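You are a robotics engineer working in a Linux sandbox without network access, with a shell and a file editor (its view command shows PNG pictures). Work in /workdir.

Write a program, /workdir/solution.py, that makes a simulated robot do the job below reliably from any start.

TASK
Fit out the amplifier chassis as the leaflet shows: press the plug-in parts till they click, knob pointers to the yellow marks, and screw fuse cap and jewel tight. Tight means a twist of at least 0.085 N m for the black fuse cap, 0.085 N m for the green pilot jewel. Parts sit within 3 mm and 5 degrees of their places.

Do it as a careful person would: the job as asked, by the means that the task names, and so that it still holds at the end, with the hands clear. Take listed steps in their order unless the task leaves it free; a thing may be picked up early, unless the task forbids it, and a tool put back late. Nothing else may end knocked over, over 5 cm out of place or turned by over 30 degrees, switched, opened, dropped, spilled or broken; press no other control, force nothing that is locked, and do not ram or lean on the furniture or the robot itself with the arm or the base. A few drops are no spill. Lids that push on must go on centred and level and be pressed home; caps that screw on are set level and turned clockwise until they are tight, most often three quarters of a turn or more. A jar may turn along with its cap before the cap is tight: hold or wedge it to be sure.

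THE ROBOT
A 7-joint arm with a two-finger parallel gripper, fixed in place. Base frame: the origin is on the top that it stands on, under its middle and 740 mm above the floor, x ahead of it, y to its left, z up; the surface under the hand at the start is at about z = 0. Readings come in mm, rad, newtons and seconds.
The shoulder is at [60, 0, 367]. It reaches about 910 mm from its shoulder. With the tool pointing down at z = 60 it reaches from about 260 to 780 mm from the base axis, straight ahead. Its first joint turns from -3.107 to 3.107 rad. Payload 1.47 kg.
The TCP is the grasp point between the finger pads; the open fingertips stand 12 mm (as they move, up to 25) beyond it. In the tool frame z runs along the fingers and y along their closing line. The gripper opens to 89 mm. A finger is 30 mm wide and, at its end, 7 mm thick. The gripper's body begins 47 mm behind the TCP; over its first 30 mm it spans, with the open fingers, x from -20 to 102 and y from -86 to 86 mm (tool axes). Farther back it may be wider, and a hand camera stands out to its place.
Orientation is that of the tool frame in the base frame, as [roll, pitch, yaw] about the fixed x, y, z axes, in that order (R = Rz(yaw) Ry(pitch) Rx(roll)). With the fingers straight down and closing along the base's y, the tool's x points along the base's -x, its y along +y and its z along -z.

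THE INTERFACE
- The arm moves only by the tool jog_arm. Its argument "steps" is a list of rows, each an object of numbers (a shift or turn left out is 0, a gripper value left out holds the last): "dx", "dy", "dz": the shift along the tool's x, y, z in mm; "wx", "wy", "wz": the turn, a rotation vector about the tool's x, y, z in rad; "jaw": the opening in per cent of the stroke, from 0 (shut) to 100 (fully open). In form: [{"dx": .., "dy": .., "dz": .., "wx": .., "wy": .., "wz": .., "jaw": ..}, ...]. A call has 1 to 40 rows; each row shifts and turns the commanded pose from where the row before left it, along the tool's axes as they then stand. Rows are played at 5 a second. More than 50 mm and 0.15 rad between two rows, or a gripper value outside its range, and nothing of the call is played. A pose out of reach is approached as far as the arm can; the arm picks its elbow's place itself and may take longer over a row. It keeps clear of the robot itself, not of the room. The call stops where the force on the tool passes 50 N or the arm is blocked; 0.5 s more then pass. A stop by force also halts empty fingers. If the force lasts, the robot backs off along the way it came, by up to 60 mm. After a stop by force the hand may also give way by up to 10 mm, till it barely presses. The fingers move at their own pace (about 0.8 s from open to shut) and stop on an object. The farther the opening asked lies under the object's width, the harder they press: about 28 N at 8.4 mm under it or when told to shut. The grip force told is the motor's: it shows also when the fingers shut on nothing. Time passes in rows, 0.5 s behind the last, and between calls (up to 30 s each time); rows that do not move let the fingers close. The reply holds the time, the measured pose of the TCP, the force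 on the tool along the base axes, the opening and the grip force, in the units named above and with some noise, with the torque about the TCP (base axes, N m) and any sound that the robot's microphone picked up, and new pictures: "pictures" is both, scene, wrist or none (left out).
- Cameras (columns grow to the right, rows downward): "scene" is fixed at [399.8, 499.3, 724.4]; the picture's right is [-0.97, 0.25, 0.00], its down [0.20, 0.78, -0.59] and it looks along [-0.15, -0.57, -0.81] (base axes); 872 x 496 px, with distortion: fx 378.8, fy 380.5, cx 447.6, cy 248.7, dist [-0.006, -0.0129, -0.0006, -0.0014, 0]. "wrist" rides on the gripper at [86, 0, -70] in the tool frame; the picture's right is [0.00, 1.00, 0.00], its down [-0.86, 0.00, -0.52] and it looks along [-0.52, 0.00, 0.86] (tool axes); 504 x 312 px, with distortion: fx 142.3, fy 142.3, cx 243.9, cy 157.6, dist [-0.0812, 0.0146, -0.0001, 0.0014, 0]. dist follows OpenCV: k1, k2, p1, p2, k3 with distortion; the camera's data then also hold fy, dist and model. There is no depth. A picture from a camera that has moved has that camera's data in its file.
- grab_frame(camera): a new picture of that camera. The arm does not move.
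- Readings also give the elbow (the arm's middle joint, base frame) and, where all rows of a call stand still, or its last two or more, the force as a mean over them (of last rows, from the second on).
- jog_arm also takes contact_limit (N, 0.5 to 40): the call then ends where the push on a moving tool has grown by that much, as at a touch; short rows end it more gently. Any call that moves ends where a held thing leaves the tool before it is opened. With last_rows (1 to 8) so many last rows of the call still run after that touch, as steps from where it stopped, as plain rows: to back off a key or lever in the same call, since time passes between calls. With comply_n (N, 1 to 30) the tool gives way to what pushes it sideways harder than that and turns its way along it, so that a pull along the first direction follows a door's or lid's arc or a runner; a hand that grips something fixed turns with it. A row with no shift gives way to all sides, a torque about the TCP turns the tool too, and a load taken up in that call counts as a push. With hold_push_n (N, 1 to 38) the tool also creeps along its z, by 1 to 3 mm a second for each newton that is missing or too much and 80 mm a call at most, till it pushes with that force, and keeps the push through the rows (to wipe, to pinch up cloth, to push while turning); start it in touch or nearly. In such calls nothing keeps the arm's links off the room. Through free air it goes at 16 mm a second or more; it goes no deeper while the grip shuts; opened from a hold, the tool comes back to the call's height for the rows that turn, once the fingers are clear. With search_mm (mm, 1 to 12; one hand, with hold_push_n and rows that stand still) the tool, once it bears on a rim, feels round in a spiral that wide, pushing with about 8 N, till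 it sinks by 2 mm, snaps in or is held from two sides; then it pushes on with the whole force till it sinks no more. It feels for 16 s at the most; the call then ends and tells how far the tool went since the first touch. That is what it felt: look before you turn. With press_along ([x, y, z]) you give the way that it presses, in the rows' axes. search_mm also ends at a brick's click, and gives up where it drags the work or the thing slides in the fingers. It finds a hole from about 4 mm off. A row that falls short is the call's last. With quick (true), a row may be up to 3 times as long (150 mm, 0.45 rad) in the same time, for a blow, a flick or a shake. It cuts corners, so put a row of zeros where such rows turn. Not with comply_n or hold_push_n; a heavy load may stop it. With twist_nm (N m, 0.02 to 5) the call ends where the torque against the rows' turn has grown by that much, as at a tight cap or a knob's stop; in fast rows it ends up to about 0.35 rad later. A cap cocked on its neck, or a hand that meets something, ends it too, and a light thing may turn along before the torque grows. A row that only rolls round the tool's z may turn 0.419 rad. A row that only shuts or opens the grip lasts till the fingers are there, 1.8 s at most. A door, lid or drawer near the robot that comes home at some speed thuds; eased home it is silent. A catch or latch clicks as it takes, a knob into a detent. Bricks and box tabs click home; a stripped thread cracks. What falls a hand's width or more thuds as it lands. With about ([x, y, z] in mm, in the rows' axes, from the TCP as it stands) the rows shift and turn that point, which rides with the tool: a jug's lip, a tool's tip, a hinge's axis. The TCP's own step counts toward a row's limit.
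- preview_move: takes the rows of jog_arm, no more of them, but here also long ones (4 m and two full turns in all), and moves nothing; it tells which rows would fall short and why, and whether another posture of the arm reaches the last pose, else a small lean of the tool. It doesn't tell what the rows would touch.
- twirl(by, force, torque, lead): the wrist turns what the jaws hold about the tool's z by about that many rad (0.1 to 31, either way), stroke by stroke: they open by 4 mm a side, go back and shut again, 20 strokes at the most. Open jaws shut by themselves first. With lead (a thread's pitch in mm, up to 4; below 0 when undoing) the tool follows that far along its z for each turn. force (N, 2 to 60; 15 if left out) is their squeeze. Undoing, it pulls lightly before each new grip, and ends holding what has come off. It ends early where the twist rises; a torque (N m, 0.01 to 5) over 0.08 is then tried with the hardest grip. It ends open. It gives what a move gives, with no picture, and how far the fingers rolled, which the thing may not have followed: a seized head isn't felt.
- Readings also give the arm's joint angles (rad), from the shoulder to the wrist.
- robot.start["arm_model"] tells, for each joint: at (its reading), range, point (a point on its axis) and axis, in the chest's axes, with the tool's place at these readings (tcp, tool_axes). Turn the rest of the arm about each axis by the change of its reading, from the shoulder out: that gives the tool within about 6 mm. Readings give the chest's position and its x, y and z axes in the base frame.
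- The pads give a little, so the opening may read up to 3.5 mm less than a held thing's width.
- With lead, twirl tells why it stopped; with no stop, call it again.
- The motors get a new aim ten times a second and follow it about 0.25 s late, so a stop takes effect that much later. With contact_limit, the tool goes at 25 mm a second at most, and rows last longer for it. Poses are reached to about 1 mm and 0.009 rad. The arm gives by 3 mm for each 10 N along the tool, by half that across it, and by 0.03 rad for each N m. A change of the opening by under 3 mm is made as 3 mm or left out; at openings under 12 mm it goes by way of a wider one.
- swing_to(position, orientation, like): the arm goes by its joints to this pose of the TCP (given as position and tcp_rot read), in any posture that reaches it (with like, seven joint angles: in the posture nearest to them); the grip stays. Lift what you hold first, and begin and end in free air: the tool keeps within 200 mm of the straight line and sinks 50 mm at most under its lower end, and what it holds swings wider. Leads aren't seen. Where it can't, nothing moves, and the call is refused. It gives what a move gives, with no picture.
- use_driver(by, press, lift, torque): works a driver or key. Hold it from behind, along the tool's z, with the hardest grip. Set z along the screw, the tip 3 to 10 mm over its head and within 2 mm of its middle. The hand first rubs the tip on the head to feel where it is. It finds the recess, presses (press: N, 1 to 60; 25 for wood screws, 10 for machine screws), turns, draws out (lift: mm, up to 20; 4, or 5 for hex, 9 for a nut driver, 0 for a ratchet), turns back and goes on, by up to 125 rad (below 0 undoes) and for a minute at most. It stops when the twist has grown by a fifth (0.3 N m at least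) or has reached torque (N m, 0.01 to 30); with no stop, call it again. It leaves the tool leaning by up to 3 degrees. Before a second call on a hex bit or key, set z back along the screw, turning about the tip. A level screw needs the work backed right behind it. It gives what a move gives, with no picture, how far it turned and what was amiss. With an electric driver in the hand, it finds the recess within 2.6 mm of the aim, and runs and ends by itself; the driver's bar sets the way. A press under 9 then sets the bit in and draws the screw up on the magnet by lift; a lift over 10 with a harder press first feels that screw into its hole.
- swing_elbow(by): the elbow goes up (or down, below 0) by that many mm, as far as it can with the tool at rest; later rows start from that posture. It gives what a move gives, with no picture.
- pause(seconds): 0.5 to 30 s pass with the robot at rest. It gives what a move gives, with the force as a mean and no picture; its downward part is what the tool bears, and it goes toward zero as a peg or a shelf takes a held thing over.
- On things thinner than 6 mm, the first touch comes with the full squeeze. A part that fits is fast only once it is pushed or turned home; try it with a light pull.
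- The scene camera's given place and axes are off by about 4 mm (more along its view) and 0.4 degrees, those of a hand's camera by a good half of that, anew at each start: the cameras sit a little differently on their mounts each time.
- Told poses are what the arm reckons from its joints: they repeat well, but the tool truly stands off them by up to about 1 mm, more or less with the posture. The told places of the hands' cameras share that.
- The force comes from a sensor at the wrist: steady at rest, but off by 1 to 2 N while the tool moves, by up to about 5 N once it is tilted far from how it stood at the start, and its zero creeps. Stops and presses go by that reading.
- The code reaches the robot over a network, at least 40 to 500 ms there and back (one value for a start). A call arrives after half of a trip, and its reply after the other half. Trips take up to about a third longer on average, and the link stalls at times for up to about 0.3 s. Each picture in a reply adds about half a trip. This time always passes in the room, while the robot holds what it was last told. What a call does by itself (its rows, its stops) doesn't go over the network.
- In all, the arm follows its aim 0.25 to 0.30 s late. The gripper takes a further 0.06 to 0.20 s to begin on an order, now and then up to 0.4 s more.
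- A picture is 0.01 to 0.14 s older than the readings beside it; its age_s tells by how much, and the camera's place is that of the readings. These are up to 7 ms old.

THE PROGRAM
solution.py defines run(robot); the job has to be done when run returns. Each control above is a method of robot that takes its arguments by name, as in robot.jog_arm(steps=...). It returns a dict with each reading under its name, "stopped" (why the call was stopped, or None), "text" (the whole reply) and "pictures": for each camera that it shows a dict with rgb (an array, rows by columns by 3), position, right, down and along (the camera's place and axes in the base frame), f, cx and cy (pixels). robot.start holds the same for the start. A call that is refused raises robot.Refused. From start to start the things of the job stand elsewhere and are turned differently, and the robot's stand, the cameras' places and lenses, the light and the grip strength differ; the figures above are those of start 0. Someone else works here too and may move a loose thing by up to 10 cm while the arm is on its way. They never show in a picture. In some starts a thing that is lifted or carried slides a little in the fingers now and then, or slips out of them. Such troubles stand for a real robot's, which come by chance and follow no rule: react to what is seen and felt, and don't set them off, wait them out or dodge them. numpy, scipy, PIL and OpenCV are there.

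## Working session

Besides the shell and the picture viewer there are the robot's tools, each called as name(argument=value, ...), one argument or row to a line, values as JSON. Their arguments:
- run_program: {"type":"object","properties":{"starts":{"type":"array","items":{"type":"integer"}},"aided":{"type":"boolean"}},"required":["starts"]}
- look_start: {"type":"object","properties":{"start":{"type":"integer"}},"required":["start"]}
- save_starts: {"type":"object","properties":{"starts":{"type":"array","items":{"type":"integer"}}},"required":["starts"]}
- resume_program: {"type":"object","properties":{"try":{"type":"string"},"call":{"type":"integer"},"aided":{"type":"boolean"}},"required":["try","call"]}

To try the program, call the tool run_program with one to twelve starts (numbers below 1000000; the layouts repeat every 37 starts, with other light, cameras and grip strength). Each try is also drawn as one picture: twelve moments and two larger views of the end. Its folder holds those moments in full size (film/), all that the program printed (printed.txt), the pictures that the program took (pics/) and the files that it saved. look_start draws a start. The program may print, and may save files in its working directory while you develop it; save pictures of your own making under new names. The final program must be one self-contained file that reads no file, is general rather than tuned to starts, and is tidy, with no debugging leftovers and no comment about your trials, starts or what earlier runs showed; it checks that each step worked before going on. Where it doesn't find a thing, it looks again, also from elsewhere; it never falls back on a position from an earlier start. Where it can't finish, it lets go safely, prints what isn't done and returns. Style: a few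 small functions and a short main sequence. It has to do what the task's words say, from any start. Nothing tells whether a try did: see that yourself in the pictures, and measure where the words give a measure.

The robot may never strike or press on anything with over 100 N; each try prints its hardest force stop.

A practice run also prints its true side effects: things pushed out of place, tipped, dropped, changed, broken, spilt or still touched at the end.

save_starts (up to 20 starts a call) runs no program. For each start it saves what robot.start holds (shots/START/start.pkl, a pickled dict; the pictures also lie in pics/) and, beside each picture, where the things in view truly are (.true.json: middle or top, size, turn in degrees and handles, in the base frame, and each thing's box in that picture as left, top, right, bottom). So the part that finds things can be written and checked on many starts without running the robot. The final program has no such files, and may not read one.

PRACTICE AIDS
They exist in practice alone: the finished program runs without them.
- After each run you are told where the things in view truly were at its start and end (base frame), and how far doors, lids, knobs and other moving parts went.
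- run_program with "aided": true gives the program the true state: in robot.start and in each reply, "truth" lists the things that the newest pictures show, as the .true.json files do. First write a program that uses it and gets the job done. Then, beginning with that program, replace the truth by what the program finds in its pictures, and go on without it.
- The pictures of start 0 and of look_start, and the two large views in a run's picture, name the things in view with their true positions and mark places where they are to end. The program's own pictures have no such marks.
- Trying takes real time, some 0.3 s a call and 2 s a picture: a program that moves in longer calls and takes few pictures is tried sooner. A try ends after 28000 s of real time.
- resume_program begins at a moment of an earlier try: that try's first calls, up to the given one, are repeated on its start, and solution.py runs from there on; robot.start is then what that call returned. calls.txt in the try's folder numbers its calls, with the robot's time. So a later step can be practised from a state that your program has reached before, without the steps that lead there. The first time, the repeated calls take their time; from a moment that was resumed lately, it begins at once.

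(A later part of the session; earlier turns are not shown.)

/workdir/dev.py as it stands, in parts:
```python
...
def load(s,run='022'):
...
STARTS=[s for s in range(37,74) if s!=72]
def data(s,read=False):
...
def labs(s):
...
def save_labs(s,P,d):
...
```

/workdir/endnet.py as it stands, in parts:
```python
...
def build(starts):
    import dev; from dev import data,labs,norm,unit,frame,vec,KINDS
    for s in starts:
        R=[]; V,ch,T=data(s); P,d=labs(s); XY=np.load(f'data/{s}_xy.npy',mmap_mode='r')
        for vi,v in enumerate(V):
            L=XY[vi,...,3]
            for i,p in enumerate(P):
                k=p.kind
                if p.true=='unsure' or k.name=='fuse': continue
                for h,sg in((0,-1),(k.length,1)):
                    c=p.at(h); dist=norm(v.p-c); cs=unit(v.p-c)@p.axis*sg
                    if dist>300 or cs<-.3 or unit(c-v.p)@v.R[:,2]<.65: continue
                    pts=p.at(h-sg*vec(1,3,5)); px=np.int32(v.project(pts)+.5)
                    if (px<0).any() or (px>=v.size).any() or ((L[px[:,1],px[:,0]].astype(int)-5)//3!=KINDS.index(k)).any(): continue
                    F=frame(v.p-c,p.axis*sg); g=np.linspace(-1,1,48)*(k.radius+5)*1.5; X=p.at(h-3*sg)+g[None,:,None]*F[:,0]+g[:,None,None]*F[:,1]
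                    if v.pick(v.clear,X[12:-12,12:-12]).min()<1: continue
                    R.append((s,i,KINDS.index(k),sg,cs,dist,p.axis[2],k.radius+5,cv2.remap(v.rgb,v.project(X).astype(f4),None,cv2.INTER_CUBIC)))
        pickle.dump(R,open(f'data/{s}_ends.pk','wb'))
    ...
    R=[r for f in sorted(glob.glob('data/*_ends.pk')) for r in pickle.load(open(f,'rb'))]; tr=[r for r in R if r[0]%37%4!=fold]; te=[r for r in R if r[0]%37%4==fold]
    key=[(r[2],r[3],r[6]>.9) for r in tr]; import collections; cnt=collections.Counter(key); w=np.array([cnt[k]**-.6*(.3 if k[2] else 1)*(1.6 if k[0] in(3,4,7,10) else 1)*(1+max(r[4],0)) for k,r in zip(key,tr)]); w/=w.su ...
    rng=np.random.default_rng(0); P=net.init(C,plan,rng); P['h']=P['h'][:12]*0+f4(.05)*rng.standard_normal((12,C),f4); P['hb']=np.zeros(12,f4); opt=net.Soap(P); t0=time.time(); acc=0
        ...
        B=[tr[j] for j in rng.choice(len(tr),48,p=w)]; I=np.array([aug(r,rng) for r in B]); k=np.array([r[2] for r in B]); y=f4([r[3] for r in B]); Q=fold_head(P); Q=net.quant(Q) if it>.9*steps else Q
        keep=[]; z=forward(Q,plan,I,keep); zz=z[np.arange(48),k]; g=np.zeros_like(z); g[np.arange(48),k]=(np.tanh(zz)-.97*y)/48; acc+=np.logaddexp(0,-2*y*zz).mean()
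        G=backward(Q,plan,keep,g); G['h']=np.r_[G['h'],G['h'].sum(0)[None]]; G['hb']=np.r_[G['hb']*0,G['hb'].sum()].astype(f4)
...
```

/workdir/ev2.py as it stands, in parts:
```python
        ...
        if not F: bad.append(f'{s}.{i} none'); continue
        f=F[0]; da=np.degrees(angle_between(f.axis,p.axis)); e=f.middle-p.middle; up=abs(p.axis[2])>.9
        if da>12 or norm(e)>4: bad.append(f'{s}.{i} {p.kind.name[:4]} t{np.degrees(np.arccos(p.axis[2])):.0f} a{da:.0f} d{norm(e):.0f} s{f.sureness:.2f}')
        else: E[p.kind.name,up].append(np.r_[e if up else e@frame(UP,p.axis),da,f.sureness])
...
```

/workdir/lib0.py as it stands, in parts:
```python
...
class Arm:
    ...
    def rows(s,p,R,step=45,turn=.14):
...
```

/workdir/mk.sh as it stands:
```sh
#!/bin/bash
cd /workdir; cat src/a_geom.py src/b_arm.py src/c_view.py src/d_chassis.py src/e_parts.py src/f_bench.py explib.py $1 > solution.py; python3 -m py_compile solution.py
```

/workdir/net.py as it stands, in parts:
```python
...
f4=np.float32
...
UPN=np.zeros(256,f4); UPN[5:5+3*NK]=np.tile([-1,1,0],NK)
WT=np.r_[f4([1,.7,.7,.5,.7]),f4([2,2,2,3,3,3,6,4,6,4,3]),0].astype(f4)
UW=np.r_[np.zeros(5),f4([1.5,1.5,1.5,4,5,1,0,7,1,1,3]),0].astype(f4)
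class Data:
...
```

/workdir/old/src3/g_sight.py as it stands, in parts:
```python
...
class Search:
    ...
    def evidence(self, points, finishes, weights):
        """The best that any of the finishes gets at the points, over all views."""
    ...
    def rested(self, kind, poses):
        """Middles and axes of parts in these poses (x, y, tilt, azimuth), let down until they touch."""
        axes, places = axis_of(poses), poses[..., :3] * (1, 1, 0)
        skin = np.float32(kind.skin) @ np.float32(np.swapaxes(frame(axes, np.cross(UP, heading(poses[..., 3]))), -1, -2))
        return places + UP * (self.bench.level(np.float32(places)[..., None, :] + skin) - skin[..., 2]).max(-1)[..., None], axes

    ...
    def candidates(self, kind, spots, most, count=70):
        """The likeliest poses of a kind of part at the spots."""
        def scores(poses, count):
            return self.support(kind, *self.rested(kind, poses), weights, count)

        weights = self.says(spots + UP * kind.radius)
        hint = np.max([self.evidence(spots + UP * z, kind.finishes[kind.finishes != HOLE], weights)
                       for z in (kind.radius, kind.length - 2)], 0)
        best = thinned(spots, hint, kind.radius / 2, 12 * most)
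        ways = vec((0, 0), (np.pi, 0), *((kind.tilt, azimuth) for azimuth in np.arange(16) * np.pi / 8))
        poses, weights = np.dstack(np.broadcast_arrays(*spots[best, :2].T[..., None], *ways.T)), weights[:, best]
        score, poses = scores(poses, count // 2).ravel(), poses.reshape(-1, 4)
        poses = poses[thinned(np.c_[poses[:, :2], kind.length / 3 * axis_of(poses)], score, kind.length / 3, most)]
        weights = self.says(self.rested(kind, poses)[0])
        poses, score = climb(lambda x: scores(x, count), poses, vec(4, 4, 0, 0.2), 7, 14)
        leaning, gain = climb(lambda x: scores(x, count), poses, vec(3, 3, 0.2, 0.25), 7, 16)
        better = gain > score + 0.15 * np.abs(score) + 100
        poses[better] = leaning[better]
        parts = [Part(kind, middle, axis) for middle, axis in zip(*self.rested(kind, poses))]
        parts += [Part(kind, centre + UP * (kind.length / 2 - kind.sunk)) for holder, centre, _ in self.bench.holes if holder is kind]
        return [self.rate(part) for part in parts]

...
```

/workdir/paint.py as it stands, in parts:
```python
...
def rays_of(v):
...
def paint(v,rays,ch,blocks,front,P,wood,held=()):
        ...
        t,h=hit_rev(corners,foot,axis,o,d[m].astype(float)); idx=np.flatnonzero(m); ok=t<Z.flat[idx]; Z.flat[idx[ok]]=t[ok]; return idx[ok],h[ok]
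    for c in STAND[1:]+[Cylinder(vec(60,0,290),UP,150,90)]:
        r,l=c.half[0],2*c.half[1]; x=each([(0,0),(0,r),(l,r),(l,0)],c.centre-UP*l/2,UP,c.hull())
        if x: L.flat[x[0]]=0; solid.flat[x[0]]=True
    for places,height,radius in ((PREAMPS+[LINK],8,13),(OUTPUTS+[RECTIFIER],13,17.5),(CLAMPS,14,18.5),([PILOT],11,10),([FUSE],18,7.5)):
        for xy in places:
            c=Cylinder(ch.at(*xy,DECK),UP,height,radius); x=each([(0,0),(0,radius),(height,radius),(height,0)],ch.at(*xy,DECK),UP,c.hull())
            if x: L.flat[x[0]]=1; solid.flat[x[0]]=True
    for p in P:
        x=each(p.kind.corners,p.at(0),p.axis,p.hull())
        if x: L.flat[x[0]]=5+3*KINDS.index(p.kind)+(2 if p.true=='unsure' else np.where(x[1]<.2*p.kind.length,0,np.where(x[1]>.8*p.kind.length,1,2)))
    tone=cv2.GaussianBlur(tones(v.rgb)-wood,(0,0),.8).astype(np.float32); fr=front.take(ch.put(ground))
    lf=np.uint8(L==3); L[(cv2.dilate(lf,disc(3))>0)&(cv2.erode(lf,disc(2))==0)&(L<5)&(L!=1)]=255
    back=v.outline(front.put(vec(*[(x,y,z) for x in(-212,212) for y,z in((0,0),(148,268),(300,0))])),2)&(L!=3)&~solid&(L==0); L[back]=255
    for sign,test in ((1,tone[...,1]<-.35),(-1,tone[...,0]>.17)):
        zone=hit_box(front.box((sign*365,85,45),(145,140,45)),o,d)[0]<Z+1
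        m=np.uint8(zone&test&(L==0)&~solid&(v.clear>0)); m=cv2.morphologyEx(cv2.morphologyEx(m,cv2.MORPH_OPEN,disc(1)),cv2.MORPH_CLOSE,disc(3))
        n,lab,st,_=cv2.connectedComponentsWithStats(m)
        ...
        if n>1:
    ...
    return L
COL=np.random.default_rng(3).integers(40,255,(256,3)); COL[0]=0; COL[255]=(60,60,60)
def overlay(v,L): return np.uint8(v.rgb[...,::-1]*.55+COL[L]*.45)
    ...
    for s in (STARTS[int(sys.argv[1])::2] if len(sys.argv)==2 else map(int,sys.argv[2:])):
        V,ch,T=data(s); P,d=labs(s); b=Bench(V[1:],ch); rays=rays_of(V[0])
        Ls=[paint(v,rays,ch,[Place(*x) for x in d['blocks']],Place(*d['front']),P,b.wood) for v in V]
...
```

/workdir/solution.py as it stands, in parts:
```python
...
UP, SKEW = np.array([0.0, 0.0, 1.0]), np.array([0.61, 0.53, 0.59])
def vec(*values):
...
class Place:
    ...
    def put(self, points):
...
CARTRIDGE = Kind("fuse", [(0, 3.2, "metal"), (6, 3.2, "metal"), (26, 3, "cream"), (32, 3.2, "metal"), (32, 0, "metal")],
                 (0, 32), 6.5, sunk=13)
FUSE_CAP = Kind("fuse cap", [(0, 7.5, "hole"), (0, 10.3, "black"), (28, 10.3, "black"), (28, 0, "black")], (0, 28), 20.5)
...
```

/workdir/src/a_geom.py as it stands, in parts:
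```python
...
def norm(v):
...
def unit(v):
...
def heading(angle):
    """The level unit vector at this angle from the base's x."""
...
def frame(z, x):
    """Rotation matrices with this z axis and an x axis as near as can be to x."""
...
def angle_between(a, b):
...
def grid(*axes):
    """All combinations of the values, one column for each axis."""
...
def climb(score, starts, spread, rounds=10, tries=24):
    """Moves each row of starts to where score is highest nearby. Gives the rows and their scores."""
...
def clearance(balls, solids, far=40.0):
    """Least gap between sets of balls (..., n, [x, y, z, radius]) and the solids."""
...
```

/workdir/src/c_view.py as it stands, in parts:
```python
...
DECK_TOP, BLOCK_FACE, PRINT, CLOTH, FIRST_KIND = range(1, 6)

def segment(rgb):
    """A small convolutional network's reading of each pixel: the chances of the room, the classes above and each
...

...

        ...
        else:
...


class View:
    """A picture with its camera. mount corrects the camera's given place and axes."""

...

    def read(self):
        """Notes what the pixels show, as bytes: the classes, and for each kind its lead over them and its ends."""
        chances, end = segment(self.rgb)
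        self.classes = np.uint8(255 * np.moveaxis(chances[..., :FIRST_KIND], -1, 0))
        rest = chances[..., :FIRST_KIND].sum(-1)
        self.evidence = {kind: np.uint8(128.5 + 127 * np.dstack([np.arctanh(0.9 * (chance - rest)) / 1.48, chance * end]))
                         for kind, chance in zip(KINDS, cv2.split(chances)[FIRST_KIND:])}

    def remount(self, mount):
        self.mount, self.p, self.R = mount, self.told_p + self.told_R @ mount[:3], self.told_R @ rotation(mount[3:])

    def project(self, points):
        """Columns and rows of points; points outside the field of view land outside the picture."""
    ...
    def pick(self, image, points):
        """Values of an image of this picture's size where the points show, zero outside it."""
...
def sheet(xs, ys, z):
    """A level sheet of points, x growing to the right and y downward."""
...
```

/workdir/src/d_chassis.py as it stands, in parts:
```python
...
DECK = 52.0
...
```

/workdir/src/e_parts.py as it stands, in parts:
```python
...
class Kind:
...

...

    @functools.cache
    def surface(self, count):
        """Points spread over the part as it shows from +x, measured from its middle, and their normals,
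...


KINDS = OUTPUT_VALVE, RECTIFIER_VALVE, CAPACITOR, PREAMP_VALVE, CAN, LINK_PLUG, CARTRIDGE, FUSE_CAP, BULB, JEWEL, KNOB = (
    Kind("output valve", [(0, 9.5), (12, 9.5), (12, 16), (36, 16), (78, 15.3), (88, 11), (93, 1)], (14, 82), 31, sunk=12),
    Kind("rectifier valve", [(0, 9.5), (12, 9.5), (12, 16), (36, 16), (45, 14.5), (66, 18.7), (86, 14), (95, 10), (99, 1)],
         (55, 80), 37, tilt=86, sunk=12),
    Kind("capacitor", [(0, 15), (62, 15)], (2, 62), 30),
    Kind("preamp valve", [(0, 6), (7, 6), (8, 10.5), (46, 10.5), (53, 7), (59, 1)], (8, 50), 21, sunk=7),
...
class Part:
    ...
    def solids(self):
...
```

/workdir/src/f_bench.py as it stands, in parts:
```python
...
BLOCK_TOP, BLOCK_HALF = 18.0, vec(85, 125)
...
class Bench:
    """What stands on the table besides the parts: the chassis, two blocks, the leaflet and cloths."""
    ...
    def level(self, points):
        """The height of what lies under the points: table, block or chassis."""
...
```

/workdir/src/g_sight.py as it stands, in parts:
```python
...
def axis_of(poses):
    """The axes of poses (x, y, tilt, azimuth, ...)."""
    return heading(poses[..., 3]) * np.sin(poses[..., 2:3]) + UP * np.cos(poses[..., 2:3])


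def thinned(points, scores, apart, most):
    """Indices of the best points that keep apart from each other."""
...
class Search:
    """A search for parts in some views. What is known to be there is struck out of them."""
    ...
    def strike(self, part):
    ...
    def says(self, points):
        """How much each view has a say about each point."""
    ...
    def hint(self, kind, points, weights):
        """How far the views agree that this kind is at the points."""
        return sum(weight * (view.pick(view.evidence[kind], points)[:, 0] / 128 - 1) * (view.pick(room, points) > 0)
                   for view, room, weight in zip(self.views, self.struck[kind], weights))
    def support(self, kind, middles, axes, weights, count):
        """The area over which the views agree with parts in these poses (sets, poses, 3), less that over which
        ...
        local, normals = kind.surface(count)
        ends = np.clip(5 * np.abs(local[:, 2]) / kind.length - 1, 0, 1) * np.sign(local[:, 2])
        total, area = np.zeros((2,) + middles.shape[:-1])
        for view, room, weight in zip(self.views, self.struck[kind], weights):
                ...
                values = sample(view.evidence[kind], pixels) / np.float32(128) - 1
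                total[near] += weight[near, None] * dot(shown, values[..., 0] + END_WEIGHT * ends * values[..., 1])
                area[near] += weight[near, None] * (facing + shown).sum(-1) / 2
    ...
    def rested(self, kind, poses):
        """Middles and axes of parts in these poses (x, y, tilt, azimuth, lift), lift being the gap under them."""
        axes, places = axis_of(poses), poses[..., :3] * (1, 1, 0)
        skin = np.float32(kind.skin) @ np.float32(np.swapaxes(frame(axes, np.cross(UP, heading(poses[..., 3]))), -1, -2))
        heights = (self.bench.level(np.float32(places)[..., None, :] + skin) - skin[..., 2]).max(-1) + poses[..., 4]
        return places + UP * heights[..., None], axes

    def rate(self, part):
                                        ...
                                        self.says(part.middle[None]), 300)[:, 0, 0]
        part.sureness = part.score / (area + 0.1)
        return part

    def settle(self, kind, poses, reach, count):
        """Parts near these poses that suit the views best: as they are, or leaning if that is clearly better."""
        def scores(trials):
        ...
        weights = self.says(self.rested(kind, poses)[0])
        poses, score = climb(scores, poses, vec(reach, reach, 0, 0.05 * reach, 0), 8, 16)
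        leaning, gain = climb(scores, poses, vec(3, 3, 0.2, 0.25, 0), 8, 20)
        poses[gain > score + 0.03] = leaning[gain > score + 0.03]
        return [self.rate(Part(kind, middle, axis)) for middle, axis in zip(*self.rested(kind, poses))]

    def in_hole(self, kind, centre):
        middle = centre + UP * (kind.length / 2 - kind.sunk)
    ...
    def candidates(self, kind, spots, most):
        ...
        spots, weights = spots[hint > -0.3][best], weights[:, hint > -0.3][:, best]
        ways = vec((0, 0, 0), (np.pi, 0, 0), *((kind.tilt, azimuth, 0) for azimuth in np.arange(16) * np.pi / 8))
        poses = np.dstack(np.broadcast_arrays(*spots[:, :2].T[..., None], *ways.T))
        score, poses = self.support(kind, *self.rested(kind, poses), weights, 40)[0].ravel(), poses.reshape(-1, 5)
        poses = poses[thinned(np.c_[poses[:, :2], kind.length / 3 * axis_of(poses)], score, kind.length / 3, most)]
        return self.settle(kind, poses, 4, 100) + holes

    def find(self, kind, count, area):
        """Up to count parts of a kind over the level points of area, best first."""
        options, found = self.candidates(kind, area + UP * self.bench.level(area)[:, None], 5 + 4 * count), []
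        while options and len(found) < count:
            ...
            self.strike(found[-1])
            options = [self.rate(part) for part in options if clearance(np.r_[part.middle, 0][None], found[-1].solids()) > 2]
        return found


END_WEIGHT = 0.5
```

```bash
cd /workdir; export OMP_NUM_THREADS=1 OPENBLAS_NUM_THREADS=1; nohup python3 endnet.py eall 16 bbdbbdbb 16000 .01 9 > /tmp/eall.log 2>&1 &
cd /workdir; python3 - <<'E'
s=open('src/c_view.py').read()
a,b=s.index('def segment'),s.index('class View')
s=s[:a]+'''def network(rgb, channels, layers, outputs, weights):
    """Runs a small convolutional network over a picture; its outputs are maps. The layers are
    b: a residual block, d: down to half the size, u: up again. The weights are signed bytes, packed."""
    stream = io.BytesIO(lzma.decompress(base64.b85decode("".join(weights.split()))))

    def take(*shape):
        return np.frombuffer(stream.read(np.prod(shape)), np.int8).reshape(shape) / np.float32(48)

    tones = np.log((np.pad(rgb, ((1, 1), (1, 1), (0, 0)), "edge") + np.float32(8)) / 128)
    tones = tones @ np.float32([[-1.2, 4.8, 0], [-0.4, -8.4, 1.5], [1.6, 3.6, 0]]) + np.float32([1.2, 0, 0])
    x = np.tensordot(sliding_window_view(tones, (4, 4), (0, 1))[::2, ::2], take(3, 4, 4, channels), 3) + take(channels)
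    skipped = []
    for layer in layers:
        if layer == "d":
            skipped.append(x)
            x = cv2.resize(x, None, fx=0.5, fy=0.5)
        elif layer == "u":
            x = (cv2.resize(x, None, fx=2, fy=2) + skipped.pop()) / 2
        else:
            hidden = np.maximum(np.tensordot(x, take(channels, channels), 1) + take(channels), 0)
            x = x + cv2.merge([cv2.filter2D(plane, -1, take(3, 3), borderType=cv2.BORDER_CONSTANT)
                               for plane in cv2.split(hidden)])
    return np.tensordot(x, take(channels, outputs), 1) + take(outputs)


'''+s[b:]
a,b=s.index('    def read(self)'),s.index('    def remount')
s=s[:a]+'''    def read(self):
        """Notes, as bytes, the chance of each class at each pixel, and the lead of each kind of part over them."""
        height, width = self.clear.shape
        maps = network(np.pad(self.rgb, ((0, -height % 16), (0, -width % 16), (0, 0)), "edge"), **CLASS_NET)
        chances = np.moveaxis(softmax(cv2.resize(maps, None, fx=2, fy=2)[:height, :width], -1), -1, 0).copy()
        self.classes = np.uint8(255 * chances[:FIRST_KIND])
        leads = np.arctanh(0.9 * (chances[FIRST_KIND:] - chances[:FIRST_KIND].sum(0)))
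        self.evidence = dict(zip(KINDS, np.uint8(128.5 + 86 * leads)))

'''+s[b:]
open('src/c_view.py','w').write(s)
s=open('src/g_sight.py').read()
s=s.replace("view.pick(view.evidence[kind], points)[:, 0]","view.pick(view.evidence[kind], points)")
s=s.replace("        ends = np.clip(5 * np.abs(local[:, 2]) / kind.length - 1, 0, 1) * np.sign(local[:, 2])\n","")
s=s.replace("values[..., 0] + END_WEIGHT * ends * values[..., 1]","values").replace("\n\nEND_WEIGHT = 0.5\n","")
s=s.replace('''    def settle(''','''    def vote(self, part):
        """How strongly the looks of a part's ends say that its axis points to its top rather than its foot."""
        steps, total = np.linspace(-0.92, 0.92, 24) * (part.kind.radius + 5), 0
        for side in (-1, 1):
            end = part.middle + side * (part.kind.length / 2 - 3) * part.axis
            for view, room in zip(self.views, self.rooms):
                axes = frame(view.p - end, side * part.axis)
                facing, points = axes[:, 2] @ part.axis * side, end + sheet(steps, steps, 0) @ axes.T
                shown = (view.pick(room, points) + points[..., 2] > 255)[6:-6, 6:-6].mean()
                if facing > -0.25 and shown > 0.6 and norm(view.p - end) < 300:
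                    patch = cv2.remap(view.rgb, np.float32(view.project(points)), None, cv2.INTER_CUBIC)
                    total += (side * (0.4 + max(facing, 0)) * min(180 / norm(view.p - end), 1) ** 2
                              * network(patch, **END_NET)[..., KINDS.index(part.kind)].mean())
        return total

    def settle(''')
open('src/g_sight.py','w').write(s)
E
cat > pack.py <<'E'
import pickle,sys,numpy as np,lzma,base64,net
def pack(f,name,doc,cal=0):
    P,plan=pickle.load(open(f,'rb')); C=len(P['sb']); h,hb=P['h'][:16],P['hb'][:16].copy()
    if cal: w=net.WT[:16].copy(); w[11]=1; w[13]=2; hb-=cal*np.log(w)
    parts=[P['s'].T,P['sb']]
    for i,op in enumerate(plan):
        if op=='b': parts+=[P[f'w{i}'].T,P[f'b{i}'],P[f'k{i}']]
    raw=np.concatenate([np.clip(np.round(p*48),-127,127).astype(np.int8).ravel() for p in parts+[h.T,hb-(hb.max()+hb.min())/2*bool(cal)]]).tobytes()
    t=base64.b85encode(lzma.compress(raw,filters=[dict(id=lzma.FILTER_LZMA2,lc=0,lp=0,pb=0)])).decode()
    return f'\n# {doc}\n{name} = dict(channels={C}, layers="{plan}", outputs={len(hb)}, weights="""\n'+'\n'.join(t[i:i+120] for i in range(0,len(t),120))+'\n""")\n'
open('src/z_weights.py','w').write('\n\n# ---------------------------------------------------------------- the networks\n'+pack(sys.argv[1],'CLASS_NET','What a pixel shows: the room, the deck, a block, the leaflet, a cloth, or one of KINDS.',float(sys.argv[3]) if len(sys.argv)>3 else 1)+pack(sys.argv[2],'END_NET','For each of KINDS, whether a close view of one of its ends shows its top (over 0) or its foot.'))
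E
python3 - <<'E'
s=open('/workdir/ev2.py').read()
s=s.replace("f=F[0]; da=","f=F[0]; vote=Search([W[0],w2],b).vote(f); f.axis=f.axis*np.sign(vote+1e-9); da=").replace("s{f.sureness:.2f}')","s{f.sureness:.2f} v{vote:.1f}')")
open('/workdir/ev2.py','w').write(s)
E
python3 pack.py data/a24.net data/e0.net; tail -n3 /tmp/a32.log; python3 ev2.py 2
```

```text
15000 662 [0.391 0.09 ] [0.501 0.126] [79 56 81 47 58 46 65 78 52 59 83 27 53 51 65 61]
20000 886 [0.363 0.086] [0.429 0.133] [81 57 82 59 73 56 62 81 50 69 87 32 60 47 71 55]
25000 1105 [0.334 0.081] [0.443 0.107] [81 63 82 55 74 52 48 80 55 65 84 32 68 49 59 55]
capacitor        False 1 [0.82 0.22 0.02 0.58 0.67] [0. 0. 0. 0. 0.] 0.67
capacitor        True 31 [ 0.86 -0.24  0.01  0.04  0.71] [0.81 0.68 0.02 0.15 0.04] 0.62
fuse             True 11 [ 0.51 -0.29  0.    0.    0.2 ] [0.7  1.01 0.   0.   0.14] -0.02
knob             False 2 [-1.67 -0.44  1.25  3.85  0.38] [1.27 0.51 0.44 2.73 0.03] 0.35
knob             True 46 [ 0.75 -0.15 -0.5   0.    0.54] [0.79 0.83 0.   0.   0.09] 0.22
output valve     False 1 [ 1.48 -0.43  0.    0.82  0.08] [0. 0. 0. 0. 0.] 0.08
output valve     True 31 [ 0.56  0.24 -0.5   0.    0.52] [1.05 1.   0.   0.   0.07] 0.37
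preamp valve     False 12 [-1.65 -0.51 -0.41  2.09  0.51] [1.58 0.91 0.28 1.45 0.13] 0.27
preamp valve     True 28 [ 0.9  -0.73 -0.5   0.    0.51] [0.83 0.85 0.   0.   0.09] 0.32
rectifier valve  False 13 [0.98 0.65 0.49 1.19 0.63] [1.84 0.99 0.22 0.89 0.07] 0.45
rectifier valve  True 2 [ 1.2  -0.79 -0.5   0.    0.37] [0.11 0.32 0.   0.   0.06] 0.31
screening can    False 29 [-0.79  0.38  0.32  2.36  0.53] [1.42 1.22 0.64 2.31 0.1 ] 0.24
screening can    True 18 [ 0.63 -0.4   0.    0.    0.47] [1.17 0.94 0.   0.   0.08] 0.32
37.13 knob t180 a50 d4 s0.48 v2.9; 37.15 fuse t0 a90 d50 s0.00 v0.0; 41.6 prea t90 a1 d5 s0.62 v-2.5; 45.13 knob t0 a180 d2 s0.61 v-1.3; 45.15 knob t99 a99 d3 s0.53 v-2.0; 47.5 prea t90 a1 d5 s0.57 v-2.2; 47.7 prea t0 a70 d11 s0.47 v-0.7; 47.14 knob t99 a14 d2 s0.25 v3.7; 51.10 prea t90 a175 d6 s0.49 v0.0; 53.0 capa t27 a21 d2 s0.55 v-4.7; 55.5 prea t90 a0 d5 s0.55 v-2.5; 59.4 rect t86 a1 d4 s0.68 v2.1; 59.5 prea t90 a178 d6 s0.63 v0.2; 59.7 prea t26 a30 d9 s0.36 v-0.0; 61.6 prea t90 a1 d5 s0.58 v-2.9; 63.0 capa t23 a23 d4 s0.58 v-1.6; 71.9 prea t90 a6 d4 s0.40 v0.8
```

```bash
cd /workdir; export OMP_NUM_THREADS=1 OPENBLAS_NUM_THREADS=1; pkill -f endnet.py; python3 - <<'E'
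s=open('endnet.py').read()
s=s.replace("from dev import data,labs,norm,unit,frame,vec,KINDS","from dev import data,labs,norm,unit,frame,vec,KINDS,Part,heading,UP; rng=np.random.default_rng(0)")
s=s.replace('''            for i,p in enumerate(P):
                k=p.kind
''','''            fake=[]
            for p in P:
                for _ in range(rng.poisson((3 if p.axis[2]<.9 else .6) if p.kind.length<30 else .3)):
                    a=UP if rng.random()<.4 else heading(rng.uniform(0,7))+UP*rng.choice([0,.15,rng.normal()*.8]); a=unit(a)
                    if abs(a@p.axis)<.8: fake.append(Part(p.kind,p.middle+rng.normal(size=3)*1.5+(p.kind.length>30)*(rng.choice([-1,1])*a+p.axis*rng.choice([-1,1]))*rng.uniform(0,p.kind.length/2.5),a)); fake[-1].true='fake'
            for i,p in enumerate(P+fake):
                k=p.kind
''')
s=s.replace("R.append((s,i,KINDS.index(k),sg,cs","R.append((s,i,KINDS.index(k),sg*(p.true!='fake'),cs")
s=s.replace("key=[(r[2],r[3],r[6]>.9) for r in tr]","te=[r for r in te if r[3]]; key=[(r[2],r[3],r[6]>.9 and r[3]!=0) for r in tr]")
s=s.replace("*(.3 if k[2] else 1)*","*(.3 if k[2] and k[0]!=10 else 1)*(1 if k[1] or k[0] in(7,10) else .3)*")
s=s.replace("acc+=np.logaddexp(0,-2*y*zz).mean()","acc+=(np.logaddexp(zz,-zz)-y*zz).mean()")
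s=s.replace("g[np.arange(48),k]=(np.tanh(zz)-.97*y)/48","g[np.arange(48),k]=np.where(y==0,.5*np.clip(zz,-2,2),np.tanh(zz)-.97*y)/48")
open('endnet.py','w').write(s)
s=open('src/g_sight.py').read()
s=s.replace('''        heights = (self.bench.level(np.float32(places)[..., None, :] + skin) - skin[..., 2]).max(-1) + poses[..., 4]
        return places + UP * heights[..., None], axes
''','''        lowest = skin[..., 2].min(-1, keepdims=True)
        ground = self.bench.level(np.float32(places)[..., None, :] + skin) * (skin[..., 2] < lowest + 1.5)
        return places + UP * (ground.max(-1, keepdims=True) - lowest), axes
''').replace('"""Middles and axes of parts in these poses (x, y, tilt, azimuth, lift), lift being the gap under them."""','"""Middles and axes of parts in these poses (x, y, tilt, azimuth) that rest on their lowest points."""')
s=s.replace("(x, y, tilt, azimuth, ...)","(x, y, tilt, azimuth)")
s=s.replace('''        poses, score = climb(scores, poses, vec(reach, reach, 0, 0.05 * reach, 0), 8, 16)
        leaning, gain = climb(scores, poses, vec(3, 3, 0.2, 0.25, 0), 8, 20)
        poses[gain > score + 0.03] = leaning[gain > score + 0.03]
        return [self.rate(Part(kind, middle, axis)) for middle, axis in zip(*self.rested(kind, poses))]
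''','''        poses, score = climb(scores, poses, vec(4, 4, 0, 0.2), 8, 16)
        middles, axes = self.rested(kind, poses)
        leaning, gain = climb(lambda x: scores(leant(x)), np.c_[middles[:, :2], axes], vec(4, 4, 0.25, 0.25, 0.25), 10, 20)
        poses[gain > score + LEAN_GAIN] = leant(leaning)[gain > score + LEAN_GAIN]
        return [self.rate(Part(kind, middle, axis)) for middle, axis in zip(*self.rested(kind, poses))]
''').replace("def settle(self, kind, poses, reach, count)","def settle(self, kind, poses, count)").replace("self.settle(kind, poses, 4, 100)","self.settle(kind, poses, 100)")
s=s.replace('''def thinned(''','''def leant(rows):
    """Poses (x, y, tilt, azimuth) from rows of x, y and an axis."""
    x, y, ax, ay, az = np.moveaxis(rows, -1, 0)
    return np.stack([x, y, np.arctan2(np.hypot(ax, ay), az), np.arctan2(ay, ax)], -1)


LEAN_GAIN, VOTE = 0.04, 0.1


def thinned(''')
s=s.replace("ways = vec((0, 0, 0), (np.pi, 0, 0), *((kind.tilt, azimuth, 0) for","ways = vec((0, 0), (np.pi, 0), *((kind.tilt, azimuth) for").replace("poses.reshape(-1, 5)","poses.reshape(-1, 4)")
s=s.replace('''        part.sureness = part.score / (area + 0.1)
''','''        part.sureness, part.area, part.vote = part.score / (area + 0.1), area, self.vote(part)
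        part.score += VOTE * part.vote * area
''')
s=s.replace('''        steps, total = np.linspace(-0.92, 0.92, 24) * (part.kind.radius + 5), 0
''','''        steps, total, weights = np.linspace(-0.92, 0.92, 24) * (part.kind.radius + 5), 0, 0.5
''').replace('''                    total += (side * (0.4 + max(facing, 0)) * min(180 / norm(view.p - end), 1) ** 2
                              * network(patch, **END_NET)[..., KINDS.index(part.kind)].mean())
        return total
''','''                    weight = (0.4 + max(facing, 0)) * min(180 / norm(view.p - end), 1) ** 2
                    total += weight * side * network(patch, **END_NET)[..., KINDS.index(part.kind)].mean()
                    weights += weight
        return total / weights
''')
s=s.replace('''        return self.settle(kind, poses, 100) + holes
''','''        flipped = np.c_[poses[:, :2], np.where(poses[:, 2] == kind.tilt, kind.tilt, np.pi - poses[:, 2]), poses[:, 3] + np.pi]
        return self.settle(kind, np.r_[poses, flipped], 100) + holes
''').replace("5 + 4 * count","3 + 3 * count")
s=s.replace("options = [self.rate(part) for part in options if clearance(np.r_[part.middle, 0][None], found[-1].solids()) > 2]","options = [self.rate(part) for part in options\n                       if len(found) < count and clearance(np.r_[part.middle, 0][None], found[-1].solids()) > 2]")
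open('src/g_sight.py','w').write(s)
s=open('ev2.py').read()
s=s.replace("vote=Search([W[0],w2],b).vote(f); f.axis=f.axis*np.sign(vote+1e-9); ","vote=f.vote; ")
open('ev2.py','w').write(s)
E
python3 - <<'E'
from dev import *
for s in STARTS:
    P,d=labs(s)
    if d.get('shifted'): continue
    for p in P:
        if p.true==True: p.middle=p.middle+vec(.7,-.15,0)
    d['shifted']=True; save_labs(s,P,d)
E
python3 endnet.py build; python3 endnet.py eall 20 bbdbbdbb 14000 .01 9; tail -n2 /tmp/a32.log; python3 pack.py data/a24.net data/eall.net; python3 ev2.py 2
```

```text
3500 63 0.363
7000 124 0.303
10500 185 0.277
14000 246 0.254
4811 weights
30000 1394 [0.312 0.078] [0.446 0.107] [80 53 82 64 61 59 46 81 54 67 80 40 63 50 68 65]
35000 1614 [0.285 0.073] [0.352 0.106] [85 63 84 69 72 64 72 81 59 61 88 39 80 51 54 70]
capacitor        False 1 [1.09 1.01 0.   0.52 0.66] [0. 0. 0. 0. 0.] 0.66
capacitor        True 31 [ 0.17 -0.05  0.03  0.1   0.71] [0.81 0.65 0.1  0.41 0.04] 0.62
fuse             True 11 [-0.22 -0.13  0.    0.    0.21] [0.7  1.01 0.   0.   0.15] -0.02
knob             False 2 [ 0.06 -0.09  0.81  3.98  0.42] [0.27 0.75 0.   0.28 0.2 ] 0.23
knob             True 48 [ 0.1  -0.02 -0.5   0.    0.54] [0.81 0.81 0.   0.   0.09] 0.22
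output valve     False 1 [ 0.97 -1.16  0.    0.57  0.08] [0. 0. 0. 0. 0.] 0.08
output valve     True 31 [-0.04  0.33 -0.5   0.    0.52] [1.03 1.06 0.   0.   0.08] 0.32
preamp valve     False 18 [ 0.03 -0.15 -0.2   2.41  0.52] [1.38 1.21 0.57 1.54 0.12] 0.26
preamp valve     True 27 [ 0.17 -0.58 -0.5   0.    0.51] [0.81 0.77 0.   0.   0.1 ] 0.23
rectifier valve  False 12 [1.25 0.65 0.48 1.13 0.64] [1.5  0.72 0.22 0.77 0.07] 0.45
rectifier valve  True 2 [ 0.5  -0.64 -0.5   0.    0.37] [0.11 0.32 0.   0.   0.06] 0.31
screening can    False 28 [-0.37  0.28  0.55  2.16  0.53] [1.48 1.26 0.92 1.93 0.1 ] 0.22
screening can    True 18 [-0.01 -0.22  0.07  0.28  0.47] [1.08 0.93 0.19 0.81 0.08] 0.32
37.14 knob t99 a15 d2 s0.39 v1.7; 37.15 fuse t0 a117 d52 s0.00 v0.0; 39.5 rect t86 a3 d5 s0.59 v2.7; 39.7 scre t89 a3 d4 s0.56 v2.3; 39.8 prea t0 a0 d7 s0.48 v2.1; 43.5 rect t86 a5 d4 s0.57 v1.9; 51.10 prea t90 a24 d10 s0.49 v1.2; 53.0 capa t27 a4 d11 s0.64 v1.3; 53.8 prea t0 a0 d9 s0.28 v2.1; 55.12 knob t99 a21 d3 s0.32 v1.1; 59.7 prea t26 a65 d37 s0.50 v1.2; 63.0 capa t23 a2 d11 s0.71 v0.6
```

```bash
cd /workdir; export OMP_NUM_THREADS=1 OPENBLAS_NUM_THREADS=1; python3 - <<'E'
s=open('src/g_sight.py').read()
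a,b=s.index('def leant('),s.index('LEAN_GAIN, VOTE')
s=s[:a]+s[b:]
a,b=s.index('    def settle('),s.index('    def in_hole')
s=s[:a]+'''    def settle(self, kind, poses):
        """The parts near these poses that suit the views best: resting so, or propped up if that is clearly better."""
        weights = self.says(self.rested(kind, poses)[0])
        poses, score = climb(lambda x: self.support(kind, *self.rested(kind, x), weights, 120)[0], poses, vec(4, 4, 0, 0.2), 8, 16)
        resting = np.hstack(self.rested(kind, poses))
        free, gain = climb(lambda x: self.support(kind, x[..., :3], unit(x[..., 3:]), weights, 120)[0],
                           resting, vec(4, 4, 4, 0.25, 0.25, 0.25), 12, 20)
        apart = (np.abs(free[:, 2] - resting[:, 2]) > 5) | (np.abs(np.arccos(unit(free[:, 3:])[:, 2]) - poses[:, 2]) > 0.2)
        return [self.rate(Part(kind, row[:3], unit(row[3:])))
                for row in np.where((apart & (gain > score + LEAN_GAIN))[:, None], free, resting)]

'''+s[b:]
s=s.replace("        return self.settle(kind, np.r_[poses, flipped], 100) + holes\n","""        return holes + [part for part in self.settle(kind, np.r_[poses, flipped])
                        if not any(part.axis[2] > 0.9 and norm((part.middle - hole.middle)[:2]) < 6 for hole in holes)]
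""")
open('src/g_sight.py','w').write(s)
E
python3 ev2.py 1 | awk 'NR>=13 || /False/'
```

```text
capacitor        False 2 [ 0.14  1.22 -0.26  1.92  0.66] [0.83 0.31 0.26 1.38 0.01] 0.65
knob             False 5 [-0.87  0.13  0.81  5.    0.41] [1.59 0.53 0.   2.77 0.13] 0.23
output valve     False 2 [1.92 0.93 0.   0.5  0.14] [0.31 2.1  0.   0.2  0.07] 0.08
preamp valve     False 29 [ 0.47  0.01 -0.4   1.97  0.54] [1.03 1.21 0.3  1.51 0.1 ] 0.26
rectifier valve  False 26 [0.81 0.42 0.58 1.16 0.64] [1.45 0.99 0.   0.92 0.05] 0.56
screening can    False 52 [-0.51  0.13  0.32  1.99  0.55] [1.52 1.29 0.75 1.54 0.1 ] 0.12
screening can    True 34 [ 0.13 -0.08  0.    0.    0.44] [1.15 1.21 0.   0.   0.08] 0.28
37.4 rect t86 a8 d9 s0.67 v1.3; 37.15 fuse t0 a86 d55 s0.00 v0.0; 39.10 scre t122 a19 d8 s0.35 v1.0; 40.6 scre t90 a8 d8 s0.38 v2.0; 42.11 scre t90 a9 d9 s0.57 v1.2; 45.2 fuse t0 a73 d14 s0.05 v0.0; 46.8 scre t90 a32 d33 s0.20 v0.5; 46.9 prea t90 a15 d3 s0.48 v1.5; 48.10 scre t90 a13 d6 s0.24 v0.9; 48.13 knob t99 a16 d2 s0.44 v1.8; 51.6 prea t90 a13 d1 s0.65 v2.1; 51.10 prea t90 a39 d10 s0.51 v1.5; 52.0 capa t28 a36 d23 s0.76 v0.0; 53.9 scre t90 a3 d4 s0.30 v1.9; 54.9 prea t90 a156 d12 s0.39 v0.7; 55.6 scre t90 a3 d4 s0.62 v1.8; 55.12 knob t99 a55 d6 s0.34 v2.0; 57.5 rect t86 a11 d5 s0.50 v2.0; 59.7 prea t26 a65 d36 s0.49 v1.1; 60.2 outp t90 a5 d5 s0.25 v1.2; 60.4 rect t86 a9 d5 s0.62 v1.6; 60.5 prea t90 a14 d2 s0.62 v1.8; 61.12 knob t0 a9 d7 s0.30 v1.7; 62.6 prea t90 a7 d7 s0.44 v1.6; 62.9 scre t0 a2 d8 s0.51 v1.7; 63.0 capa t23 a1 d7 s0.68 v1.4; 64.6 scre t89 a4 d5 s0.48 v1.7; 64.9 prea t90 a27 d2 s0.05 v1.3; 66.13 knob t0 a11 d7 s0.28 v1.4; 68.6 scre t90 a1 d4 s0.56 v1.6; 68.13 knob t99 a101 d1 s0.53 v0.2; 69.11 scre t0 a5 d5 s0.60 v2.1; 71.4 rect t86 a6 d9 s0.66 v1.0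; 71.9 prea t90 a171 d12 s0.32 v1.8
```

```bash
cd /workdir; export OMP_NUM_THREADS=1 OPENBLAS_NUM_THREADS=1; python3 - <<'E'
s=open('src/g_sight.py').read()
a,b=s.index('    def settle('),s.index('    def in_hole')
s=s[:a]+'''    def settle(self, kind, poses):
        """The parts near these poses that suit the views best: resting so, or leaning if that is clearly better."""
        def leaning(rows):
            axes = unit(rows[..., 3:])
            hover = rows[..., 2:3] - kind.drop(axes)[..., None] - (0, BLOCK_TOP, DECK)
            return self.support(kind, rows[..., :3], axes, weights, 120)[0] - 0.015 * np.abs(hover).min(-1)

        weights = self.says(self.rested(kind, poses)[0])
        poses, score = climb(lambda x: self.support(kind, *self.rested(kind, x), weights, 120)[0], poses, vec(4, 4, 0, 0.2), 8, 16)
        resting = np.hstack(self.rested(kind, poses))
        free, gain = climb(leaning, resting, vec(4, 4, 4, 0.25, 0.25, 0.25), 12, 20)
        tilted = np.abs(np.arccos(unit(free[:, 3:])[:, 2]) - poses[:, 2]) > 0.2
        return [self.rate(Part(kind, row[:3], unit(row[3:])))
                for row in np.where((tilted & (gain > score + LEAN_GAIN))[:, None], free, resting)]

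'''+s[b:]
open('src/g_sight.py','w').write(s)
s=open('src/e_parts.py').read()
s=s.replace('''    @functools.cache
    def surface''','''    def drop(self, axes):
        """How far its lowest point lies under its middle."""
        rise = axes[..., 2:]
        return (self.corners[:, 1] * np.sqrt(np.abs(1 - rise ** 2)) - (self.corners[:, 0] - self.length / 2) * rise).max(-1)

    @functools.cache
    def surface''')
open('src/e_parts.py','w').write(s)
E
tail -n2 /tmp/a32.log; python3 pack.py data/a32.net data/eall.net; python3 ev2.py 1 | awk 'NR>=13 || /False/'
```

```text
35000 1614 [0.285 0.073] [0.352 0.106] [85 63 84 69 72 64 72 81 59 61 88 39 80 51 54 70]
40000 1833 [0.26  0.069] [0.368 0.093] [84 71 85 75 78 64 62 82 62 72 87 36 79 56 72 62]
capacitor        False 1 [0.48 0.93 0.   0.13 0.46] [0. 0. 0. 0. 0.] 0.46
knob             False 5 [-1.39  0.34  0.81  4.16  0.45] [1.58 0.9  0.   4.18 0.2 ] 0.06
output valve     False 2 [0.84 0.63 0.   0.44 0.01] [0.69 1.41 0.   0.07 0.1 ] -0.09
preamp valve     False 35 [ 0.72 -0.03 -0.3   2.51  0.45] [1.27 1.29 0.4  2.31 0.1 ] 0.25
rectifier valve  False 30 [0.35 0.43 0.58 1.03 0.66] [1.49 0.95 0.   0.77 0.04] 0.55
screening can    False 55 [-0.46  0.4   0.39  1.77  0.55] [1.43 1.17 0.12 1.13 0.08] 0.33
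screening can    True 36 [ 0.01 -0.34  0.    0.    0.4 ] [1.22 1.22 0.   0.   0.09] 0.18
42.11 scre t90 a17 d10 s0.52 v0.9; 45.15 knob t99 a12 d1 s0.56 v1.4; 46.8 scre t90 a17 d40 s0.07 v0.4; 51.11 scre t90 a1 d4 s0.50 v2.1; 52.0 capa t28 a87 d21 s0.68 v0.4; 53.0 capa t27 a4 d11 s0.52 v1.2; 53.11 scre t111 a21 d11 s0.45 v1.0; 54.2 outp t0 a0 d4 s0.56 v1.3; 54.14 knob t180 a24 d4 s0.73 v2.5; 55.6 scre t90 a4 d7 s0.61 v1.5; 55.12 knob t99 a26 d1 s0.46 v1.5; 59.7 prea t26 a64 d37 s0.51 v1.0; 60.2 outp t90 a5 d5 s0.19 v1.3; 63.0 capa t23 a1 d8 s0.58 v1.4; 63.13 knob t180 a18 d2 s0.59 v1.7; 64.9 prea t90 a10 d4 s0.21 v2.0; 68.13 knob t99 a14 d3 s0.28 v1.1; 70.11 scre t90 a16 d9 s0.74 v2.2; 71.9 prea t90 a173 d10 s0.40 v1.3
```

```bash
cd /workdir; export OMP_NUM_THREADS=1 OPENBLAS_NUM_THREADS=1; cat > relabel.py <<'E'
from dev import *
def refine(S,p,k):
    w=S.says(p.middle[None]); tilt,az=np.arccos(np.clip(p.axis[2],-1,1)),np.arctan2(p.axis[1],p.axis[0]); free=p.true!=True; flat=abs(p.axis[2])>.999
    if flat and not free: return
    def pose(x): return x[...,:3]*(1,1,0)+p.middle*UP,axis_of(x)
    x,sc=climb(lambda x:S.support(k,*pose(x),w,500)[0],vec([*p.middle[:2],tilt,az]),vec(1.5*free,1.5*free,0,.08*(not flat)),10,24)
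    m,a=pose(x[0]); d,da=norm(m-p.middle),np.degrees(angle_between(a,p.axis)); p.middle,p.axis=m,a
    return d,da
if __name__=='__main__':
  for s in (STARTS[int(sys.argv[1])::2] if len(sys.argv)==2 else map(int,sys.argv[2:])):
    V,ch,T=data(s,True); P,d=labs(s); b=Bench(V[1:],ch); out=[]; S0=Search(V[2:],b)
    for i,p in enumerate(P):
        S0.struck[p.kind]=[r.copy() for r in S0.rooms]
        for x in P:
            if x is not p and x.kind is p.kind: S0.strike(x)
        r=refine(S0,p,p.kind); S0.rate(p)
        if r and (r[0]>2 or r[1]>6) or p.vote<.6 and p.kind is not CARTRIDGE or p.true=='unsure': out.append(f'{i}{p.kind.name[:6]} {np.round(r) if r else ""} v{p.vote:.1f} {p.true}')
        if p.true=='unsure' and abs(p.vote)>.7: p.axis=p.axis*(-1,-1,1) if p.vote<0 else p.axis; p.true=p.kind is not FUSE_CAP
    if out: print(s,*out,sep=' | ')
    save_labs(s,P,d)
E
sleep 200; tail -n1 /tmp/a32.log; mkdir -p old/labs1; cp data/*_labels.pkl old/labs1/; python3 pack.py data/a32.net data/eall.net; python3 relabel.py 0 > /tmp/r0 & python3 relabel.py 1; wait; cat /tmp/r0
```

```text
50000 2264 [0.216 0.061] [0.289 0.096] [88 69 88 79 82 68 72 82 64 73 89 42 81 58 75 73]
42 | 10preamp [4. 4.] v1.0 unsure | 14knob [0. 6.] v1.1 True
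46 | 6screen [0. 8.] v1.2 True
48 | 19fuse c [0. 7.] v1.6 False
52 | 19fuse c [0. 0.] v-1.4 unsure
54 | 9preamp [0. 6.] v2.2 True
58 | 19fuse c [2. 2.] v0.4 unsure
60 | 2output [0. 7.] v1.7 True
64 | 9preamp [ 0. 19.] v1.7 True | 19fuse c [1. 1.] v-0.8 unsure
68 | 13knob [0. 6.] v1.6 True
70 | 19knob [ 1. 18.] v-0.1 unsure
73 | 19fuse c [2. 3.] v-0.7 unsure
45 | 7screen [ 1. 31.] v0.1 unsure
59 | 7preamp [ 0. 10.] v1.6 True
63 | 19fuse c [1. 9.] v1.3 False
```

```bash
cd /workdir; export OMP_NUM_THREADS=1 OPENBLAS_NUM_THREADS=1; python3 - <<'E'
s=open('paint.py').read()
s=s.replace("P,d=labs(s); b=Bench(V[1:],ch); rays=rays_of(V[0])","P,d=labs(s); rays=rays_of(V[0]); wood=wood_of(V,ch)").replace("b.wood","wood")
s=s.replace("COL=np.random","""def wood_of(V,ch):
    X=ch.put(grid(np.r_[np.arange(-620,-420,10),np.arange(420,620,10)],np.arange(-220,160,10),[0]))
    return np.median(np.concatenate([tones(v.pick(v.rgb,X)[v.pick(v.clear,X)>0].astype(np.float32)) for v in V[2:] if v.p[2]>215]),0)
COL=np.random""")
open('paint.py','w').write(s)
s=open('net.py').read()
s=s.replace("UW=np.r_[np.zeros(5),f4([1.5,1.5,1.5,4,5,1,0,7,1,1,3]),0].astype(f4)","UW=np.zeros(NC+1,f4)")
s=s.replace("WT=np.r_[f4([1,.7,.7,.5,.7]),f4([2,2,2,3,3,3,6,4,6,4,3]),0]","WT=np.r_[f4([1,.7,.7,.5,.7]),f4([2,2,1.5,2.5,2,2,6,3,5,3,2]),0]")
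open('net.py','w').write(s)
E
python3 paint.py 0 & python3 paint.py 1; wait; nohup python3 net.py b32 32 bdbbdbbdbbubbubub 80000 .006 from=data/a32.net hold=46,53 > /tmp/b32.log 2>&1 &
cd /workdir; cat exp7.py | sed -n 1,46p | cut -c1-230
```

```text
def upright(x,part,spot,solids):
    arm=x.arm; k=part.kind; op=k.width+12; t0=time.process_time()
    gp,gR,gc=grips(k,np.radians([30,37,45,53,60]))
    own=Part(k,UP*k.length/2).solids(); g0=np.minimum(hand_gap(gp,gR,op,[TABLE]),hand_gap(gp,gR,op,own)+0)
    ok=g0>2; gp,gR,gc,g0=gp[ok],gR[ok],gc[ok],g0[ok]
    F=frame(part.axis,UP); p=part.at(0)+gp@F.T; R=F@gR
    gap=np.minimum(hand_gap(p,R,op,solids+[TABLE]),g0); cost=gc+np.maximum(5-gap,0)*.5+100*(gap<2)
    print('cands',len(gp),(gap>2).sum(),round(time.process_time()-t0,2))
    for i in np.argsort(cost)[:40]:
        if cost[i]>50: break
        back=p[i]-25*R[i][:,2]; q,c=arm.posture_for([over(back,R[i],op),(back,R[i]),(p[i],R[i])],solids,op)
        if q is None: continue
        best=[]
        for a in np.arange(12)*np.pi/6:
            p2,R2=spot+turn(2,a)@gp[i],turn(2,a)@gR[i]
            if hand_gap(p2[None],R2[None],op,solids)[0]<8: continue
            q2,c2=arm.posture_for([over(p2+UP*30,R2,op),(p2,R2),(p2-25*R2[:,2],R2)],solids,op)
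            if q2 is not None: best.append((c2,a,q2,p2,R2))
        if best: break
    else: raise Trouble('no plan')
    c2,a,q2,p2,R2=min(best,key=lambda b:b[0])
    print(k.name,'lean',np.degrees(np.arccos(-gR[i][2,2])).round(),'tip',gp[i]+gR[i][:,2]*24.7,'cost',gc[i].round(2),'gap',gap[i].round(1),'cam up',R[i][2,0]>0)
    arm.jaws(op); arm.swing(q,x.solids); arm.line(back,R[i],rest=1); x.shot('pre'); arm.line(p[i],R[i],step=5,contact_limit=5); x.say('at')
    arm.jaws(max(k.width-12,0)); x.say('grip'); x.shot('grip'); arm.line(p[i]+UP*15,R[i],step=5); arm.line(*over(p[i]+UP*30,R[i],op)); x.shot('up')
    arm.swing(q2,x.solids); arm.line(p2+UP*12,R2,rest=1); arm.line(p2-UP*8,R2,step=1.5,contact_limit=2); print('touch dz',arm.p-p2,arm.force); x.shot('set')
    arm.jaws(op); x.shot('open'); arm.line(p2-25*R2[:,2],R2,step=6); arm.line(*over(p2-25*R2[:,2],R2,op)); x.shot('left')
def run(robot):
    x=X(robot); arm=x.arm; x.setup([311.1049, 176.1433, 4.7615],[0.1516, 0.9133, -0.0113, -0.0028, -0.0, -0.0034]); W=x.ch.at
    x.solids[0]=Box(W(0,0,60),(560,250,65),x.ch.R)
    cy=[x.ch.pose[2],x.ch.pose[2]+np.pi]
    # knob: turn on its shaft while pushing
    arm.jaws(34); p=W(-100,-69.6,75-11+24.7); R=x.over(p,cy); arm.line(p,R); arm.jaws(10); x.say('knob grip'); print(arm.reply["joints allow a turn about the tool's z of"])
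    arm.line(p+UP*3,R,rest=2); x.say('pull'); arm.line(p,R)
    sgn=1 if arm.q[6]<0 else -1; out=[]
    for s in range(3):
        for k in range(4):
            arm.jog([{'wz':sgn*.075}]*8,hold_push_n=14); out.append(f"{arm.p[2]:.1f}/{arm.reply['ft_torque'][2]:.2f}"+arm.reply.get('heard',''))
        arm.jaws(34); arm.line(p,R); arm.jaws(10)
    print(*out); arm.line(p+UP*3,R,rest=2); x.say('pull'); arm.line(p,R); arm.jaws(34); arm.line(p+UP*130,R)
    solids=[Box(W(0,0,52),(190,100,52),x.ch.R),Box((290,490,9),(125,80,9)),Box((290,-130,9),(125,80,9)),Box((600,180,130),(110,215,135)),Box((590,-200,50),(120,110,50))]
    solids+=Part(CAPACITOR,vec(240,-281,31)).solids()+Part(OUTPUT_VALVE,vec(382,-73,53)).solids()+Part(OUTPUT_VALVE,vec(382,-130,53)).solids()+Part(CAN,vec(382,433,50)).solids()+Part(LINK_PLUG,vec(257,-73,24)).solids()
    for part,spot in ((Part(RECTIFIER_VALVE,vec(320,-272,18),unit(vec(1,0,.07))),vec(200,-390,0)),(Part(PREAMP_VALVE,vec(449,465,10.5),heading(np.radians(32))),vec(30,520,0)),
                      (Part(FUSE_CAP,vec(274.5,-143,28.3),heading(np.radians(57))),vec(330,-390,0)),(Part(CAN,vec(476,641,14.4),heading(np.radians(-64))),vec(40,420,0))):
        try: upright(x,part,spot,solids)
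        except Trouble as e: print(part.kind.name,e)
    x.save()
```

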